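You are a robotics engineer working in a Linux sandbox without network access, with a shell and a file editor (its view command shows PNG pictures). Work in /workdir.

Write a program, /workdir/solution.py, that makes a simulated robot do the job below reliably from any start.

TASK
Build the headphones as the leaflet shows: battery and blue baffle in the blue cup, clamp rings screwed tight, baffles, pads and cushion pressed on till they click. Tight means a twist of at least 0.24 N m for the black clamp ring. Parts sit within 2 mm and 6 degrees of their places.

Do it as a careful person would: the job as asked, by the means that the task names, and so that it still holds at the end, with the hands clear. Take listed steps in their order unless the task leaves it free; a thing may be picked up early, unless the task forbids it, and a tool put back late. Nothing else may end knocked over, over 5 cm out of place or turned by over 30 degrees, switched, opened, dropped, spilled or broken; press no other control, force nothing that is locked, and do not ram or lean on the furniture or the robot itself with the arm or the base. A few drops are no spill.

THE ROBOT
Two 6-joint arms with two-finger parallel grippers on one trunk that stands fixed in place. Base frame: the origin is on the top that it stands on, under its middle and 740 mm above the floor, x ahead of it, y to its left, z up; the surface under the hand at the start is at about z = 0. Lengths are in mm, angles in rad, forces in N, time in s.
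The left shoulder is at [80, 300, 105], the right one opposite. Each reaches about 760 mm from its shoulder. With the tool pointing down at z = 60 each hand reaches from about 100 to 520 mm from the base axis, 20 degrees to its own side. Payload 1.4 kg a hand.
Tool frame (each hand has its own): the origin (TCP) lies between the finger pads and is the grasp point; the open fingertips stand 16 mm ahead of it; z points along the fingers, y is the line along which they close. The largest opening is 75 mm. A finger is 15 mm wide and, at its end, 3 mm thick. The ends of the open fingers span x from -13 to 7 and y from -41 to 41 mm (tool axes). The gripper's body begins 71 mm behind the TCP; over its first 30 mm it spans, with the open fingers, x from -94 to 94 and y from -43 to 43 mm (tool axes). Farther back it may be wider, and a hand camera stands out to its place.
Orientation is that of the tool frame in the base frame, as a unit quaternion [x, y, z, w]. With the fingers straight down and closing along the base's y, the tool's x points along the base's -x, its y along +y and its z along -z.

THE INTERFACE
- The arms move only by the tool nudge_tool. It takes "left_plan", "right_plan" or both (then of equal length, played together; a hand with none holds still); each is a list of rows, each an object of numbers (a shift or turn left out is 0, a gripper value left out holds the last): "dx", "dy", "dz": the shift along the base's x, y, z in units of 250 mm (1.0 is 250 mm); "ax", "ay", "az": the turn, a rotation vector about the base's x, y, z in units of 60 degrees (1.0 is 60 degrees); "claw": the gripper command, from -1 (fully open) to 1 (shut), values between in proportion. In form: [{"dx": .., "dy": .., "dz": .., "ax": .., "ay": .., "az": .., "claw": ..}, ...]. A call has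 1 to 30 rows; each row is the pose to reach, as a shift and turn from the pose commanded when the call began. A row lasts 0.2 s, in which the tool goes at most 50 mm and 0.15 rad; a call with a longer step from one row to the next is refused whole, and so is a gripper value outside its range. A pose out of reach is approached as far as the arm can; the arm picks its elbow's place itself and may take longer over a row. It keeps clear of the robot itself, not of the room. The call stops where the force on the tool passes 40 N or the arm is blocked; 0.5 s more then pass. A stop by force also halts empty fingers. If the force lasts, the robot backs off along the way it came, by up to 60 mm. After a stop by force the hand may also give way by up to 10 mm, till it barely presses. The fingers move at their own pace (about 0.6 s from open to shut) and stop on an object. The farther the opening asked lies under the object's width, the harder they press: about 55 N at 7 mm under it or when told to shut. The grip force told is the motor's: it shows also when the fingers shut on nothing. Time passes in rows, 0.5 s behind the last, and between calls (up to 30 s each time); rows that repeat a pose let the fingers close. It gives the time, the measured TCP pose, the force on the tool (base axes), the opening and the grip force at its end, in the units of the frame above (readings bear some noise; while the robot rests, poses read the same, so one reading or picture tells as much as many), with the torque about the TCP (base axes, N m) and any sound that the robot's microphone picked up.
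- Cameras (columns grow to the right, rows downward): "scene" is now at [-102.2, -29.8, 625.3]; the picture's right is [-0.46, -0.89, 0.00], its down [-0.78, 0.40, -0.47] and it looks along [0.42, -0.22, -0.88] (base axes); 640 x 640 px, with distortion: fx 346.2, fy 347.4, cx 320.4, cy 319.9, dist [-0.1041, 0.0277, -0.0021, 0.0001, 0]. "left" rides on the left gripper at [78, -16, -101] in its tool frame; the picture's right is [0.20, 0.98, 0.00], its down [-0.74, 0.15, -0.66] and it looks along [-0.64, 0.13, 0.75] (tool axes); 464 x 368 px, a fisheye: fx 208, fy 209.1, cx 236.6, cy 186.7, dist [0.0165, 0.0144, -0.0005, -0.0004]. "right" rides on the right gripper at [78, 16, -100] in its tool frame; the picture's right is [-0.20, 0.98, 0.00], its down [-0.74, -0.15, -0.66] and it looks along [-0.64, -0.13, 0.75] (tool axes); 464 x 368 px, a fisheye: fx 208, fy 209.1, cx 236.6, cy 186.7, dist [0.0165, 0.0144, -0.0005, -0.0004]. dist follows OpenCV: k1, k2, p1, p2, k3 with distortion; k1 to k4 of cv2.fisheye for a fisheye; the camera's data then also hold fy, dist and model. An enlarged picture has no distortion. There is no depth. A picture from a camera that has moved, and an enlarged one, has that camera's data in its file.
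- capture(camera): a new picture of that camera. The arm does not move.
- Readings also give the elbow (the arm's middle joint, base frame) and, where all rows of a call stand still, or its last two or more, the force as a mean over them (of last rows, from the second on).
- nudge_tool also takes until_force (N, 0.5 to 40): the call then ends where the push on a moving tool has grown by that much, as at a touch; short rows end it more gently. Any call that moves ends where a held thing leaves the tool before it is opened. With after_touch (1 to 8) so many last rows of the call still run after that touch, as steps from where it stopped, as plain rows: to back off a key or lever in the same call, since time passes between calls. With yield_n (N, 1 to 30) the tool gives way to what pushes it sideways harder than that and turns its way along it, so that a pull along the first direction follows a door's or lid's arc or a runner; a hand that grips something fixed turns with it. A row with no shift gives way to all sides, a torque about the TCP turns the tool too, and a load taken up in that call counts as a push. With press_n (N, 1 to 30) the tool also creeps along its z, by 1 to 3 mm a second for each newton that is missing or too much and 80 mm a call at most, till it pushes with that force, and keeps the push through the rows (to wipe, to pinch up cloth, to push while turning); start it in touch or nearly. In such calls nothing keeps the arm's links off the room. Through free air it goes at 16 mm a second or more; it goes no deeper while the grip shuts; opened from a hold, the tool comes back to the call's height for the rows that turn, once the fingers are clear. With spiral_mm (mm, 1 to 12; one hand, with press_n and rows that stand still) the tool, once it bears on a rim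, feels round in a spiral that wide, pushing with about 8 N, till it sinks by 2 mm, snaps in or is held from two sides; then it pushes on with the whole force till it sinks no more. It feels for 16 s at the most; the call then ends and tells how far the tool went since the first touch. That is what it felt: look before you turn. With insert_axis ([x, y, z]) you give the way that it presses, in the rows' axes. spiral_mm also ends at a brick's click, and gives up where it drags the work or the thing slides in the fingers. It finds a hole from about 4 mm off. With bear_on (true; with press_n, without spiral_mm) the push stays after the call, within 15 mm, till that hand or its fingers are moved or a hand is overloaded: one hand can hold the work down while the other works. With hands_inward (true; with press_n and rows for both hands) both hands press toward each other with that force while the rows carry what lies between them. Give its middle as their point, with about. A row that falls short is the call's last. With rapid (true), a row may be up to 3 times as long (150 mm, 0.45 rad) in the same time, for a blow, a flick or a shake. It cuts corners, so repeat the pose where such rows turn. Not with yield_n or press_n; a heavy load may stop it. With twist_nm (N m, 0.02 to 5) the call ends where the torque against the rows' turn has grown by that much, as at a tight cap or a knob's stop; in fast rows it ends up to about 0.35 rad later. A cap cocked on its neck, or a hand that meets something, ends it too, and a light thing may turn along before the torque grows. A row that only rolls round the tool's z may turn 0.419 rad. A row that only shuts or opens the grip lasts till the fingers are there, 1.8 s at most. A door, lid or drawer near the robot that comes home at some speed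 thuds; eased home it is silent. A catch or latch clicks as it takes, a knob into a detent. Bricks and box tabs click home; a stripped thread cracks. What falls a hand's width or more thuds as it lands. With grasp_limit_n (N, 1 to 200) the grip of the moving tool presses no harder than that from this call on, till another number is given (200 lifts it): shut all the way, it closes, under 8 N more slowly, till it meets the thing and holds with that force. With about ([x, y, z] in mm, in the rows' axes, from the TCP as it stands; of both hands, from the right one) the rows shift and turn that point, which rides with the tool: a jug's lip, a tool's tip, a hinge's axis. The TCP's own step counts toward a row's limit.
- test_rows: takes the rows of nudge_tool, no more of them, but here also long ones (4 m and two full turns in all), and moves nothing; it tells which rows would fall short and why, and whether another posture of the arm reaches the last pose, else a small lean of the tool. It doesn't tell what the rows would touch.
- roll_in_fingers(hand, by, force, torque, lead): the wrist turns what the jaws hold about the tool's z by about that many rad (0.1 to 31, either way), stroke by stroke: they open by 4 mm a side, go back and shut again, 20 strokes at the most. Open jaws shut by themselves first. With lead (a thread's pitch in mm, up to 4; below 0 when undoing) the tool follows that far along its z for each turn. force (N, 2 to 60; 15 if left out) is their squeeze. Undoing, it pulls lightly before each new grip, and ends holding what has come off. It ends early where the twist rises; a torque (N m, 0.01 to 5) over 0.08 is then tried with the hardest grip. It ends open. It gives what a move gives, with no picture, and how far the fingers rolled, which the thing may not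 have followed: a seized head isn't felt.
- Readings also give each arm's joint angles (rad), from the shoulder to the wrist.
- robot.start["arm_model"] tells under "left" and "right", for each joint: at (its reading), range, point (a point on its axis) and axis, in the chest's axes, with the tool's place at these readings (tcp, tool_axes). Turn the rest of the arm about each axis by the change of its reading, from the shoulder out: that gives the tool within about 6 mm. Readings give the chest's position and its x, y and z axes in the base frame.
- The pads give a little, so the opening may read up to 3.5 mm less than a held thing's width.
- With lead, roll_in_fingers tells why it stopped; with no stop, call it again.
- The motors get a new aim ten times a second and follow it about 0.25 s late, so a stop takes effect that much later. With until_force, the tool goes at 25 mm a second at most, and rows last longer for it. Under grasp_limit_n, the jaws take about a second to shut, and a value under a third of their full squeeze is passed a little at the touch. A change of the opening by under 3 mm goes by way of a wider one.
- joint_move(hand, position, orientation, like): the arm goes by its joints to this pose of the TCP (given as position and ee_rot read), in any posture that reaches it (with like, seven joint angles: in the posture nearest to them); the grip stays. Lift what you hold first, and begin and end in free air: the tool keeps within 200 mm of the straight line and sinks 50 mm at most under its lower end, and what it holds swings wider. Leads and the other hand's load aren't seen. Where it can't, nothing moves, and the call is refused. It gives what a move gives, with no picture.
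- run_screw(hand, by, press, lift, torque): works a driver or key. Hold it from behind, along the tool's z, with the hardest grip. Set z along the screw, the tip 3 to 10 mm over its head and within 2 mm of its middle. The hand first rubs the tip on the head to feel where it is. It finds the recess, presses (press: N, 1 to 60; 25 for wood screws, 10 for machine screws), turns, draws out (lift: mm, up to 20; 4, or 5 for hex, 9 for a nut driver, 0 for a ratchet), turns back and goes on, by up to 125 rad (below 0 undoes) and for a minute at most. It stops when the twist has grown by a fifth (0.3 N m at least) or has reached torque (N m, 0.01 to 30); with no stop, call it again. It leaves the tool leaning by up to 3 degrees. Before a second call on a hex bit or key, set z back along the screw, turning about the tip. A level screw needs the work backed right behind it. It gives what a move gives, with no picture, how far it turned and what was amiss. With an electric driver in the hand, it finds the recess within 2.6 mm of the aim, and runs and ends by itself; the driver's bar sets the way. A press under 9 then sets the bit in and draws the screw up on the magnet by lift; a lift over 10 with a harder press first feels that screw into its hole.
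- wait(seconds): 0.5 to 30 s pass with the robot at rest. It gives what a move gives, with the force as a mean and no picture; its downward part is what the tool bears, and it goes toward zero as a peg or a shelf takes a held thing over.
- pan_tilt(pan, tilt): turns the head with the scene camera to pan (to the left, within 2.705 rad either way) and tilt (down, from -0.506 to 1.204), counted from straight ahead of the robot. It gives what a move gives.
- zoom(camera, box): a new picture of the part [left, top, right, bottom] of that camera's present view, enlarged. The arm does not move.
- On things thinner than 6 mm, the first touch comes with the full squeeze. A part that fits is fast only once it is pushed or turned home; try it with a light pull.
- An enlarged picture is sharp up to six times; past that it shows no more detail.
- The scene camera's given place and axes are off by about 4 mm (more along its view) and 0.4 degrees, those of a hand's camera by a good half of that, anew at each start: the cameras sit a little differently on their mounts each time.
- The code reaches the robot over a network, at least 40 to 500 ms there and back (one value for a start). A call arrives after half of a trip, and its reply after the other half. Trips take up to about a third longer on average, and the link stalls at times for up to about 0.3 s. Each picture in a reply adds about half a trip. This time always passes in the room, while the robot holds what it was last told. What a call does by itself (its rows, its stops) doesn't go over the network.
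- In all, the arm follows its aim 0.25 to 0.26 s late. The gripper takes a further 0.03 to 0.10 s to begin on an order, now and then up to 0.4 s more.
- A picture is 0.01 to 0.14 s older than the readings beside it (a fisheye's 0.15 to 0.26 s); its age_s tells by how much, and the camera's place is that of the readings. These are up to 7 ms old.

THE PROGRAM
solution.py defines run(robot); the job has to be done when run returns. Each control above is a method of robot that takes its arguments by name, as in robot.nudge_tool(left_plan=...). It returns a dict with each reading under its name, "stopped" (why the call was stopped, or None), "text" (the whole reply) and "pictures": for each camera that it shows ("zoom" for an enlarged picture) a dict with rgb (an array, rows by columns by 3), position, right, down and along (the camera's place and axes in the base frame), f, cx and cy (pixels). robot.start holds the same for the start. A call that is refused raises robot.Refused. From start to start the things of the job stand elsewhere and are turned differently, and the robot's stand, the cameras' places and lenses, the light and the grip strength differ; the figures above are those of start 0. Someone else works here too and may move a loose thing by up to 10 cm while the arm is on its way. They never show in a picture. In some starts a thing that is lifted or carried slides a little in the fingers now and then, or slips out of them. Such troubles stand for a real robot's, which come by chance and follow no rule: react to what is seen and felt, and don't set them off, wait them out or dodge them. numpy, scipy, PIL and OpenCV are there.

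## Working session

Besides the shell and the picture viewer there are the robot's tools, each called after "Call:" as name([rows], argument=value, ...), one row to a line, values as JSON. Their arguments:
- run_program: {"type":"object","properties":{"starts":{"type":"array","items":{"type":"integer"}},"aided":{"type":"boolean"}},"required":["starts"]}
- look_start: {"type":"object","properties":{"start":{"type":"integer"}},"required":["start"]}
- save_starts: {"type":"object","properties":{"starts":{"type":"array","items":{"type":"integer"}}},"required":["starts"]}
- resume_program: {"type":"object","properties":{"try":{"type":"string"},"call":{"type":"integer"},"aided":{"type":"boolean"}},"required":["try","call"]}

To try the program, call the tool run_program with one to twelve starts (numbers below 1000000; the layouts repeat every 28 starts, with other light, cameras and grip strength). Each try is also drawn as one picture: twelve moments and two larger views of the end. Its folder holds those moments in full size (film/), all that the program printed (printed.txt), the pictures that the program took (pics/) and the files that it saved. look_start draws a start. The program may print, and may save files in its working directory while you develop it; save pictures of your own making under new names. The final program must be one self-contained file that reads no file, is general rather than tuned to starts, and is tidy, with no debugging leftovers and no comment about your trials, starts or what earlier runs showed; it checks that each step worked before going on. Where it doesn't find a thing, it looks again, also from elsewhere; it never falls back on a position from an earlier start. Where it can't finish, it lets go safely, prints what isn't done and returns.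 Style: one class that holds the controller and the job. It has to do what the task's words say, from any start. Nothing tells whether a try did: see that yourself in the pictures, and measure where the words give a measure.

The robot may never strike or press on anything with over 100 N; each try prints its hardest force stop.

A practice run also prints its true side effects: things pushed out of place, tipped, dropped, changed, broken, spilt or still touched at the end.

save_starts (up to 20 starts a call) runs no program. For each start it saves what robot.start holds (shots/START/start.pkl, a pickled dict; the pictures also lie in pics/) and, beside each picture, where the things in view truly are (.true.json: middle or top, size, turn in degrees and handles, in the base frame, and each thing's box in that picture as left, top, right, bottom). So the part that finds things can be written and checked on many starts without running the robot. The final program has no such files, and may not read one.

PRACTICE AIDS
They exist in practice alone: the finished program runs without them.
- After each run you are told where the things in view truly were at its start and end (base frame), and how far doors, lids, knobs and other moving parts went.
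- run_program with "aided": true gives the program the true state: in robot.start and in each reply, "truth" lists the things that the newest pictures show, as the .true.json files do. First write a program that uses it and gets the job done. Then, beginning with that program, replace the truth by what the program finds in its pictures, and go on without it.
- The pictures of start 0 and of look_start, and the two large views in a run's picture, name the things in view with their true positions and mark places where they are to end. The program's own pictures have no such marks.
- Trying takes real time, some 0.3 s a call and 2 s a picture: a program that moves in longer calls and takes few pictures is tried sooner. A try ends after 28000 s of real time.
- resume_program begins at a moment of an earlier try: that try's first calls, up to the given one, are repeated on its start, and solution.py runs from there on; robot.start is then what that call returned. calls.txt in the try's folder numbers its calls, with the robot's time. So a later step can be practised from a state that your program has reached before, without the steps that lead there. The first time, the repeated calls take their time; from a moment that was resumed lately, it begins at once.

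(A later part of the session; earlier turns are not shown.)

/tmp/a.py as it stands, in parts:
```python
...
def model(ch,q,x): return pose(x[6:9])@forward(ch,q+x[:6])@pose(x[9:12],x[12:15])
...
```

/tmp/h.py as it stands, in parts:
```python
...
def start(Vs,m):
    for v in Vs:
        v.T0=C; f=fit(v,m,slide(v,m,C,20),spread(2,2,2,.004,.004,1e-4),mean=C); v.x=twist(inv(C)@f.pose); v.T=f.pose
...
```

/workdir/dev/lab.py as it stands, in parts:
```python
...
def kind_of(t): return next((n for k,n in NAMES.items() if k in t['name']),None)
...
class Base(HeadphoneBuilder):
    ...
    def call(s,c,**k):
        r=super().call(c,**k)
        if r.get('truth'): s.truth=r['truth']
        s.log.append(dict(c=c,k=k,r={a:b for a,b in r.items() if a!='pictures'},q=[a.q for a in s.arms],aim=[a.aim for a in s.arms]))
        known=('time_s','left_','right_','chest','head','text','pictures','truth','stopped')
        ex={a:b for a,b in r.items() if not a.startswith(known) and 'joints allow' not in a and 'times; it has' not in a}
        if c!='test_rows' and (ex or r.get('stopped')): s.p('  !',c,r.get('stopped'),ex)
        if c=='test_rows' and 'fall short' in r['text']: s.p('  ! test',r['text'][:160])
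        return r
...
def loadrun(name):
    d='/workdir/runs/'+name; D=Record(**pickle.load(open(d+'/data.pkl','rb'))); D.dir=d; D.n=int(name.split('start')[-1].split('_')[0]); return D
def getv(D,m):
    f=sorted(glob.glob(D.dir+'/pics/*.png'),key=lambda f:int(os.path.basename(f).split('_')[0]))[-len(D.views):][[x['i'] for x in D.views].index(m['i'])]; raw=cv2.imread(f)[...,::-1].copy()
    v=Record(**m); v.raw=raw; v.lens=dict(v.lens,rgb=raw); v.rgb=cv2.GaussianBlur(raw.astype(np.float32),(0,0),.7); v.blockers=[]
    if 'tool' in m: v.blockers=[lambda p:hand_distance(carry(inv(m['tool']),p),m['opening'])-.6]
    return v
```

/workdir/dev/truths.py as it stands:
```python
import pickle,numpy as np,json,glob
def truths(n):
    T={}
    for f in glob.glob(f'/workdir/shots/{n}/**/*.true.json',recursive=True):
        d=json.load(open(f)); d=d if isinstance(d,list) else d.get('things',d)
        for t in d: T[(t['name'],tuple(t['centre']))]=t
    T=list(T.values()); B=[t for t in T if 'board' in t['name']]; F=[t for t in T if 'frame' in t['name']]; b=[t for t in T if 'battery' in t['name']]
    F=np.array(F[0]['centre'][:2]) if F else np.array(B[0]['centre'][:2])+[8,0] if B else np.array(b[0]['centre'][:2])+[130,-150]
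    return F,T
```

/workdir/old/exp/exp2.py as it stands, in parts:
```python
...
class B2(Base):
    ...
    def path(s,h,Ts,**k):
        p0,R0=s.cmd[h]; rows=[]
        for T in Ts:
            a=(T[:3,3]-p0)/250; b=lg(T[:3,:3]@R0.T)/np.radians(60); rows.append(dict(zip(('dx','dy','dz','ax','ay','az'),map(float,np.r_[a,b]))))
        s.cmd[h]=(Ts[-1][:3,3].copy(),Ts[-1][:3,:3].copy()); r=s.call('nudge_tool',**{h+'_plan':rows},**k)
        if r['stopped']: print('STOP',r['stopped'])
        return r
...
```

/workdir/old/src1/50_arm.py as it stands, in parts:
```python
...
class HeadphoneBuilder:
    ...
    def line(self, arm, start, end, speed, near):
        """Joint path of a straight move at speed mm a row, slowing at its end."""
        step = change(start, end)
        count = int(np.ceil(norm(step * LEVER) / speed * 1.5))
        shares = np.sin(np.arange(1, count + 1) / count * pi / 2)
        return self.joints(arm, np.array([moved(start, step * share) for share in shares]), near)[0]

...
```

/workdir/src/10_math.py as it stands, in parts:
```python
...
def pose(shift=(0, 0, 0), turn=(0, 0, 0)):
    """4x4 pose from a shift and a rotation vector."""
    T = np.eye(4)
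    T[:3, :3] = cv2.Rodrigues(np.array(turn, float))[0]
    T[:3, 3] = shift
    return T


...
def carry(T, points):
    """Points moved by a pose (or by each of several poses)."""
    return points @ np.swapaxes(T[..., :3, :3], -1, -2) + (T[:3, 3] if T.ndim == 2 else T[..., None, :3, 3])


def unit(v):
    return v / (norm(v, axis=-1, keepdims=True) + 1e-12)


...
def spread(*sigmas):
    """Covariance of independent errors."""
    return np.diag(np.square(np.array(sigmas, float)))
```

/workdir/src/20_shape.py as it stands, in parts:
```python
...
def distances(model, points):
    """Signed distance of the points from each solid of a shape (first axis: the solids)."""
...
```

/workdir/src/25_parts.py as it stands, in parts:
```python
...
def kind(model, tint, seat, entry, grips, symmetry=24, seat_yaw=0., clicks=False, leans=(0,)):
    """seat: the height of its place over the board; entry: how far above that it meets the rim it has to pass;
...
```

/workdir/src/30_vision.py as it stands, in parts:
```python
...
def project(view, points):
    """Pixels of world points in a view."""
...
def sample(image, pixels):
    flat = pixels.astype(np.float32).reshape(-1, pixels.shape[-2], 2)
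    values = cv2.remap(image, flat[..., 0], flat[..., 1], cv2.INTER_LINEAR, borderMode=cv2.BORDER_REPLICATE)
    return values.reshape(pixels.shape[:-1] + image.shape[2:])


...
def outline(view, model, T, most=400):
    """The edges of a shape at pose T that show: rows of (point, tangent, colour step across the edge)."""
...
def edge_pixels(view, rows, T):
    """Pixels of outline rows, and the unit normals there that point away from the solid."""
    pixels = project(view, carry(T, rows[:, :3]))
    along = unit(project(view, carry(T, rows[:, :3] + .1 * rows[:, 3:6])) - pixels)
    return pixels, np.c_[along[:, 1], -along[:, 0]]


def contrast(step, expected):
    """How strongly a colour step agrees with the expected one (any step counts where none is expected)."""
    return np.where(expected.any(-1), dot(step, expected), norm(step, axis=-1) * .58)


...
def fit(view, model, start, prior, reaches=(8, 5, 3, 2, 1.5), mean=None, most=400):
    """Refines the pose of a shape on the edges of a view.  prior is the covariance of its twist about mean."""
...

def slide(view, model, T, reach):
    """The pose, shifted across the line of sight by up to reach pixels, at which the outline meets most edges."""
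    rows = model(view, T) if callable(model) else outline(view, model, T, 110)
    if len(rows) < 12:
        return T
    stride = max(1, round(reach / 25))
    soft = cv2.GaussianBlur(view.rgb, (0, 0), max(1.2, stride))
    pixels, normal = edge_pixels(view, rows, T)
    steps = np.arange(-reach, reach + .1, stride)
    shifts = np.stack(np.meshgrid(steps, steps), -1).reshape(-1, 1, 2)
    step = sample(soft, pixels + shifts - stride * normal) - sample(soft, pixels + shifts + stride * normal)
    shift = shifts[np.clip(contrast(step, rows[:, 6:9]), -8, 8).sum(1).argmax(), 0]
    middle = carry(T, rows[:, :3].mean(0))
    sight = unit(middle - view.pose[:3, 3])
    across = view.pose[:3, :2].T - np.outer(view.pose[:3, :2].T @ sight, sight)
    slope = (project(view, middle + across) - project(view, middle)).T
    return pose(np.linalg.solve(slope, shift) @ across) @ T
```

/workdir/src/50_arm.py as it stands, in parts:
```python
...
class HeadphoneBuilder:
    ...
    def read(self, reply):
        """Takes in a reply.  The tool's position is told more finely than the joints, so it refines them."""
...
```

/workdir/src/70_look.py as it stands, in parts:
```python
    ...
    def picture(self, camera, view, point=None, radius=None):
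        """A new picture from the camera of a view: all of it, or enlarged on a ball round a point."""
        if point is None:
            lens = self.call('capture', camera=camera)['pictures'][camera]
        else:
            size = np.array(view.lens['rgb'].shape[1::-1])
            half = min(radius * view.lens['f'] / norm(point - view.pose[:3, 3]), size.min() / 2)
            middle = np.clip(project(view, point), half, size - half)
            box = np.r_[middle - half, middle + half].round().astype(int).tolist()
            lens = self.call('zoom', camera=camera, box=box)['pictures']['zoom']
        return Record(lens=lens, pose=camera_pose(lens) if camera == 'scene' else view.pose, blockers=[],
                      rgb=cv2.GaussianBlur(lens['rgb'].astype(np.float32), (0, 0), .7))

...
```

View /tmp/a.png

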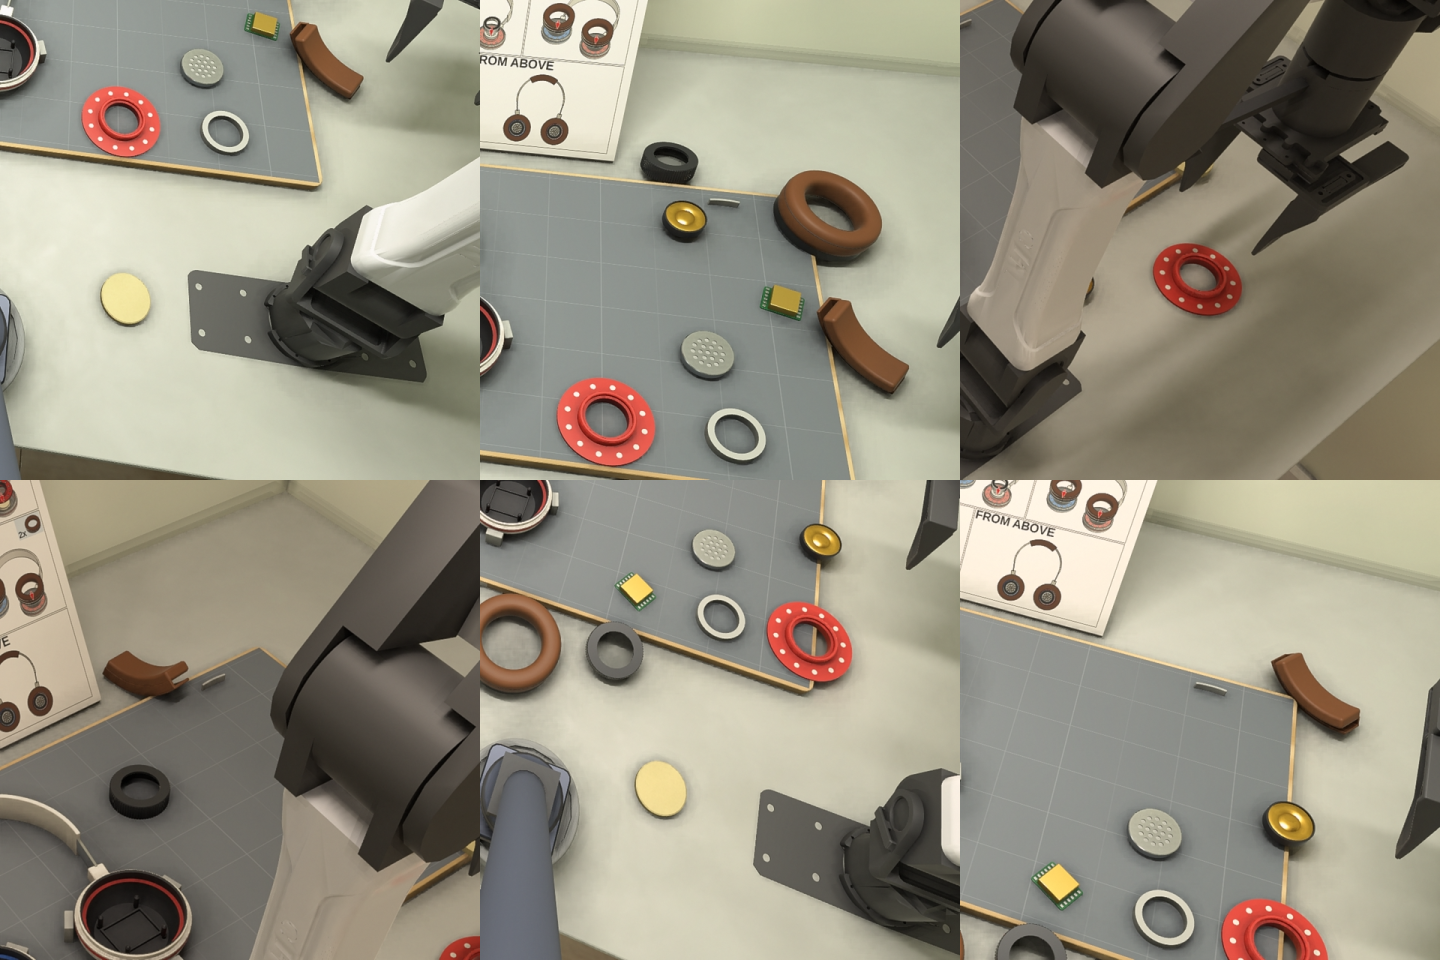

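```bash
cd /workdir && python3 - <<'E'
import re
s=open('src/30_vision.py').read()
old=s[s.index('def slide('):]
new='''def slide(view, model, T, reach):
    """The pose, shifted across the line of sight by up to reach mm, at which the outline meets most edges, and how
    well it does there."""
    rows = model(view, T) if callable(model) else outline(view, model, T, 110)
    if len(rows) < 12:
        return T, 0.
    middle = carry(T, rows[:, :3].mean(0))
    sight = unit(middle - view.pose[:3, 3])
    across = view.pose[:3, :2].T - np.outer(view.pose[:3, :2].T @ sight, sight)
    slope = (project(view, middle + across) - project(view, middle)).T
    reach = reach * norm(slope, axis=0).mean()
    stride = max(1, round(reach / 20))
    if stride not in view.softened:
        view.softened[stride] = cv2.GaussianBlur(view.rgb, (0, 0), stride)
    pixels, normal = edge_pixels(view, rows, T)
    steps = np.arange(-reach, reach + .1, stride)
    shifts = np.stack(np.meshgrid(steps, steps), -1).reshape(-1, 1, 2)
    inner, outer = (sample(view.softened[stride], pixels + shifts + side * normal) for side in (-stride, stride))
    merit = np.clip(contrast(inner - outer, rows[:, 6:9]) / 8, -1, 1).mean(1)
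    return pose(np.linalg.solve(slope, shifts[merit.argmax(), 0]) @ across) @ T, merit.max()


def locate(view, kind, guesses, reach, sigmas, tries=4):
    """Fits a part to a view, from the likeliest of some guesses at its pose, each good to reach mm and to sigmas."""
    prior = spread(*sigmas[:5], sigmas[5] if kind.symmetry < 24 else 1e-4)
    starts = sorted((slide(view, kind.model, T, reach) for T in guesses), key=lambda start: -start[1])
    fits = [(fit(view, kind.model, T, prior, reaches, most=150), T)
            for T, _ in starts[:tries] for reaches in ((10, 7, 5, 3, 2, 1.5), (4, 3, 2, 1.5))]
    best, T = max(fits, key=lambda entry: entry[0].score)
    return fit(view, kind.model, best.pose, prior, (3, 2, 1.5), mean=T)


def stand_out(view, kind, points):
    """How much the colour round each point, against that farther out, is that of a kind of part."""
    angles = np.arange(12) * pi / 6
    circle = np.c_[np.cos(angles), np.sin(angles), 0 * angles]
    inner, outer = (np.log(sample(view.rgb, project(view, points[:, None] + radius * circle)) + 12)
                    for radius in (kind.girth, kind.radius * 1.1 + 6))
    step, tint = inner - outer, unit(np.array(kind.tint))
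    along = step @ tint
    aside = step - along[..., None] * tint
    return np.sort(along - 1.5 * norm(aside - aside.mean(-1, keepdims=True), axis=-1), axis=1)[:, 3]


'''
s=s.replace(old,new)
open('src/30_vision.py','w').write(s)
s=open('src/70_look.py').read()
s=s.replace("""blockers=[],
                      rgb=cv2""","""blockers=[],
                      softened={}, rgb=cv2""")
open('src/70_look.py','w').write(s)
s=open('dev/lab.py').read()
s=s.replace("v.blockers=[]\n    if 'tool'","v.blockers=[]; v.softened={}\n    if 'tool'").replace("known=('time_s',","known=('taken','time_s',")
open('dev/lab.py','w').write(s)
E
cat > /tmp/o.py <<'E'
import sys; sys.path.insert(0,'/workdir/dev')
from lab import *
from truths import truths
G=dict(felt=12,driver=10,grille=12,ring=22,pad=38,module=7,battery=6,cushion=7); G['blue baffle']=G['red baffle']=26
res={}
for n in (28,30,33,35,39,42,45,49,50,54):
    D=loadrun(f'024_start{n}'); vs=[getv(D,m) for m in D.views if m['tag']=='tile']; T={}
    for v in vs:
        for t in v.truth:
            if kind_of(t): T[(t['name'],tuple(t['centre']))]=t
    for t in T.values():
        nm=kind_of(t); K=KINDS[nm]; c=np.array(t['centre'])+[0,0,K.height/2*.6]
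        v=min(vs,key=lambda v:norm(project(v,c)-320))
        a=np.arange(12)*pi/6; C=np.c_[np.cos(a),np.sin(a),0*a]; P=c+np.array([[x,y,0] for x in range(-10,11,2) for y in range(-10,11,2)])
        i,o=(np.log(sample(v.rgb,project(v,P[:,None]+r*C))+12) for r in (G[nm],K.radius*1.1+6)); d=i-o; k=np.sort(d@unit(np.array(K.tint)),1)[:,3].argmax()
        res.setdefault(nm,[]).append(np.median(d[k],0))
for nm,r in res.items():
    r=np.array(r); ch=r-r.mean(1,keepdims=True); print(nm,len(r),'lum',np.percentile(r.mean(1),[0,10,50,90,100]),'chroma',np.median(ch,0),'sat',np.percentile(norm(ch,axis=1),[0,10,50,100]),'hue dev',np.degrees(np.percentile(np.arccos(np.clip(unit(ch)@unit(np.median(ch,0)),-1,1)),[50,90,100])))
E
python3 /tmp/o.py
```

```text
battery 10 lum [0.46 0.52 0.57 0.64 0.73] chroma [ 0.02 -0.02 -0.01] sat [0.02 0.02 0.04 0.13] hue dev [ 24.5  131.52 147.18]
felt 20 lum [-0.57 -0.04  0.23  0.46  0.47] chroma [ 0.14  0.07 -0.21] sat [0.03 0.21 0.26 0.32] hue dev [ 3.05  9.73 16.24]
driver 18 lum [-0.86 -0.74 -0.3  -0.03  0.04] chroma [ 0.46  0.21 -0.66] sat [0.01 0.01 0.83 0.9 ] hue dev [ 0.82  4.78 15.79]
grille 20 lum [0.28 0.29 0.33 0.36 0.4 ] chroma [ 0.05  0.01 -0.06] sat [0.03 0.06 0.08 0.1 ] hue dev [  1.42   4.45 162.12]
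blue baffle 10 lum [-0.46 -0.33 -0.21 -0.12 -0.07] chroma [-0.4  -0.04  0.43] sat [0.41 0.44 0.59 0.79] hue dev [3.85 5.36 5.36]
ring 18 lum [-1.33 -1.28 -1.11 -0.61 -0.01] chroma [ 0. -0. -0.] sat [0.   0.01 0.02 0.09] hue dev [ 46.54 136.78 157.48]
pad 20 lum [-0.7  -0.55 -0.28 -0.18  0.1 ] chroma [ 0.38 -0.02 -0.36] sat [0.   0.36 0.53 0.55] hue dev [  0.85   6.39 161.76]
red baffle 10 lum [-0.86 -0.57 -0.36 -0.26 -0.25] chroma [ 0.71 -0.29 -0.41] sat [0.47 0.71 0.87 0.92] hue dev [0.67 2.69 7.16]
cushion 10 lum [-0.84 -0.79 -0.68 -0.48 -0.39] chroma [ 0.34 -0.02 -0.31] sat [0.04 0.39 0.47 0.53] hue dev [0.98 1.77 5.92]
module 8 lum [-0.4  -0.31 -0.06  0.16  0.22] chroma [ 0.36  0.18 -0.55] sat [0.26 0.47 0.69 0.75] hue dev [0.9  4.19 7.08]
```

```bash
cd /workdir && cat > /tmp/o.py <<'E'
import sys; sys.path.insert(0,'/workdir/dev')
from lab import *
G=dict(felt=12,driver=10,grille=12,ring=22,pad=38,module=7,battery=6,cushion=7); G['blue baffle']=G['red baffle']=26
res={}; tb=[]
for n in (28,30,33,35,39,42,45,49,50,54):
    D=loadrun(f'024_start{n}'); vs=[getv(D,m) for m in D.views if m['tag']=='tile']; T={}
    L=lambda v,P:np.log(sample(v.rgb,project(v,P))+12)
    ys=np.arange(-120,120,10.); a=carry(D.board,np.c_[ys*0-165,ys,ys*0]); tb.append(np.median(L(vs[1],(a-[50,0,12])[None])[0]-L(vs[1],a[None])[0],0))
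    for v in vs:
        for t in v.truth:
            if kind_of(t): T[(t['name'],tuple(t['centre']))]=t
    for t in T.values():
        nm=kind_of(t); K=KINDS[nm]; c=np.array(t['centre'])+[0,0,K.height/2*.6]
        v=min(vs,key=lambda v:norm(project(v,c)-320))
        a=np.arange(12)*pi/6; C=np.c_[np.cos(a),np.sin(a),0*a]; P=c+np.array([[x,y,0] for x in range(-10,11,2) for y in range(-10,11,2)])
        i,o=(L(v,P[:,None]+r*C) for r in (G[nm],K.radius*1.1+6)); off=distances(GROUND,carry(inv(D.board),P[:,None]+(K.radius*1.1+6)*C)*[1,1,0])[0]>0
        d=i-o; k=np.sort(d@unit(np.array(K.tint)),1)[:,3].argmax()
        res.setdefault(nm,[]).append(np.median(d[k]+off[k][:,None]*[.47,.45,.35],0))
print(np.array(tb))
for nm,r in res.items():
    r=np.array(r); print(nm,np.median(r,0),'lum',np.percentile(r.mean(1),[0,10,50,90,100]))
E
python3 /tmp/o.py
```

```text
[[ 0.    0.06  0.26]
 [-0.06  0.03  0.23]
 [ 0.58  0.62  1.01]
 [ 0.01  0.12  0.35]
 [-0.06  0.07  0.24]
 [-0.06  0.05  0.24]
 [-0.31 -0.32 -0.3 ]
 [ 0.41  0.37  0.3 ]
 [ 0.23  0.3   0.37]
 [ 0.4   0.37  0.3 ]]
battery [0.57 0.57 0.57] lum [0.46 0.52 0.57 0.64 0.73]
felt [0.6  0.5  0.17] lum [-0.2   0.34  0.43  0.51  0.56]
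driver [ 0.27  0.01 -0.85] lum [-0.63 -0.47 -0.15  0.01  0.42]
grille [0.37 0.34 0.27] lum [0.28 0.29 0.33 0.36 0.4 ]
blue baffle [-0.5  -0.11  0.34] lum [-0.19 -0.18 -0.1   0.14  0.15]
ring [-0.94 -0.96 -1.  ] lum [-1.33 -1.28 -0.97 -0.34  0.4 ]
pad [ 0.12 -0.28 -0.61] lum [-0.38 -0.33 -0.25 -0.15  0.41]
red baffle [ 0.4  -0.6  -0.72] lum [-0.44 -0.38 -0.31 -0.15  0.08]
cushion [ 0.03 -0.36 -0.75] lum [-0.75 -0.65 -0.35 -0.27 -0.09]
module [ 0.35  0.18 -0.57] lum [-0.32 -0.14  0.    0.17  0.22]
```

```bash
cd /workdir && cat > /tmp/o.py <<'E'
import sys; sys.path.insert(0,'/workdir/dev')
from lab import *
D=loadrun('024_start54'); vs=[getv(D,m) for m in D.views if m['tag']=='tile']
X,Y=np.meshgrid(np.arange(230,-260,-.7),np.arange(460,-460,-.7),indexing='ij'); P=carry(D.board,np.stack([X,Y,X*0],-1).reshape(-1,3)).reshape(X.shape+(3,))
best=np.full(X.shape,1e9); im=np.zeros(X.shape+(3,),np.uint8)
for v in vs:
    u=project(v,P); d=abs(u-320).max(-1); c=sample(v.raw,u); im[d<best]=c[d<best]; best=np.minimum(best,d)
for x in range(-200,201,50): r=int((230-x)/.7); cv2.line(im,(0,r),(2000,r),(255,0,0)); cv2.putText(im,str(x),(2,r-2),0,.5,(255,255,0))
for y in range(-400,401,100): r=int((460-y)/.7); cv2.line(im,(r,0),(r,2000),(255,0,0)); cv2.putText(im,str(y),(r+2,12),0,.5,(255,255,0))
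cv2.imwrite('/tmp/a.png',im[...,::-1])
E
python3 /tmp/o.py
```

```text
(no output)
```

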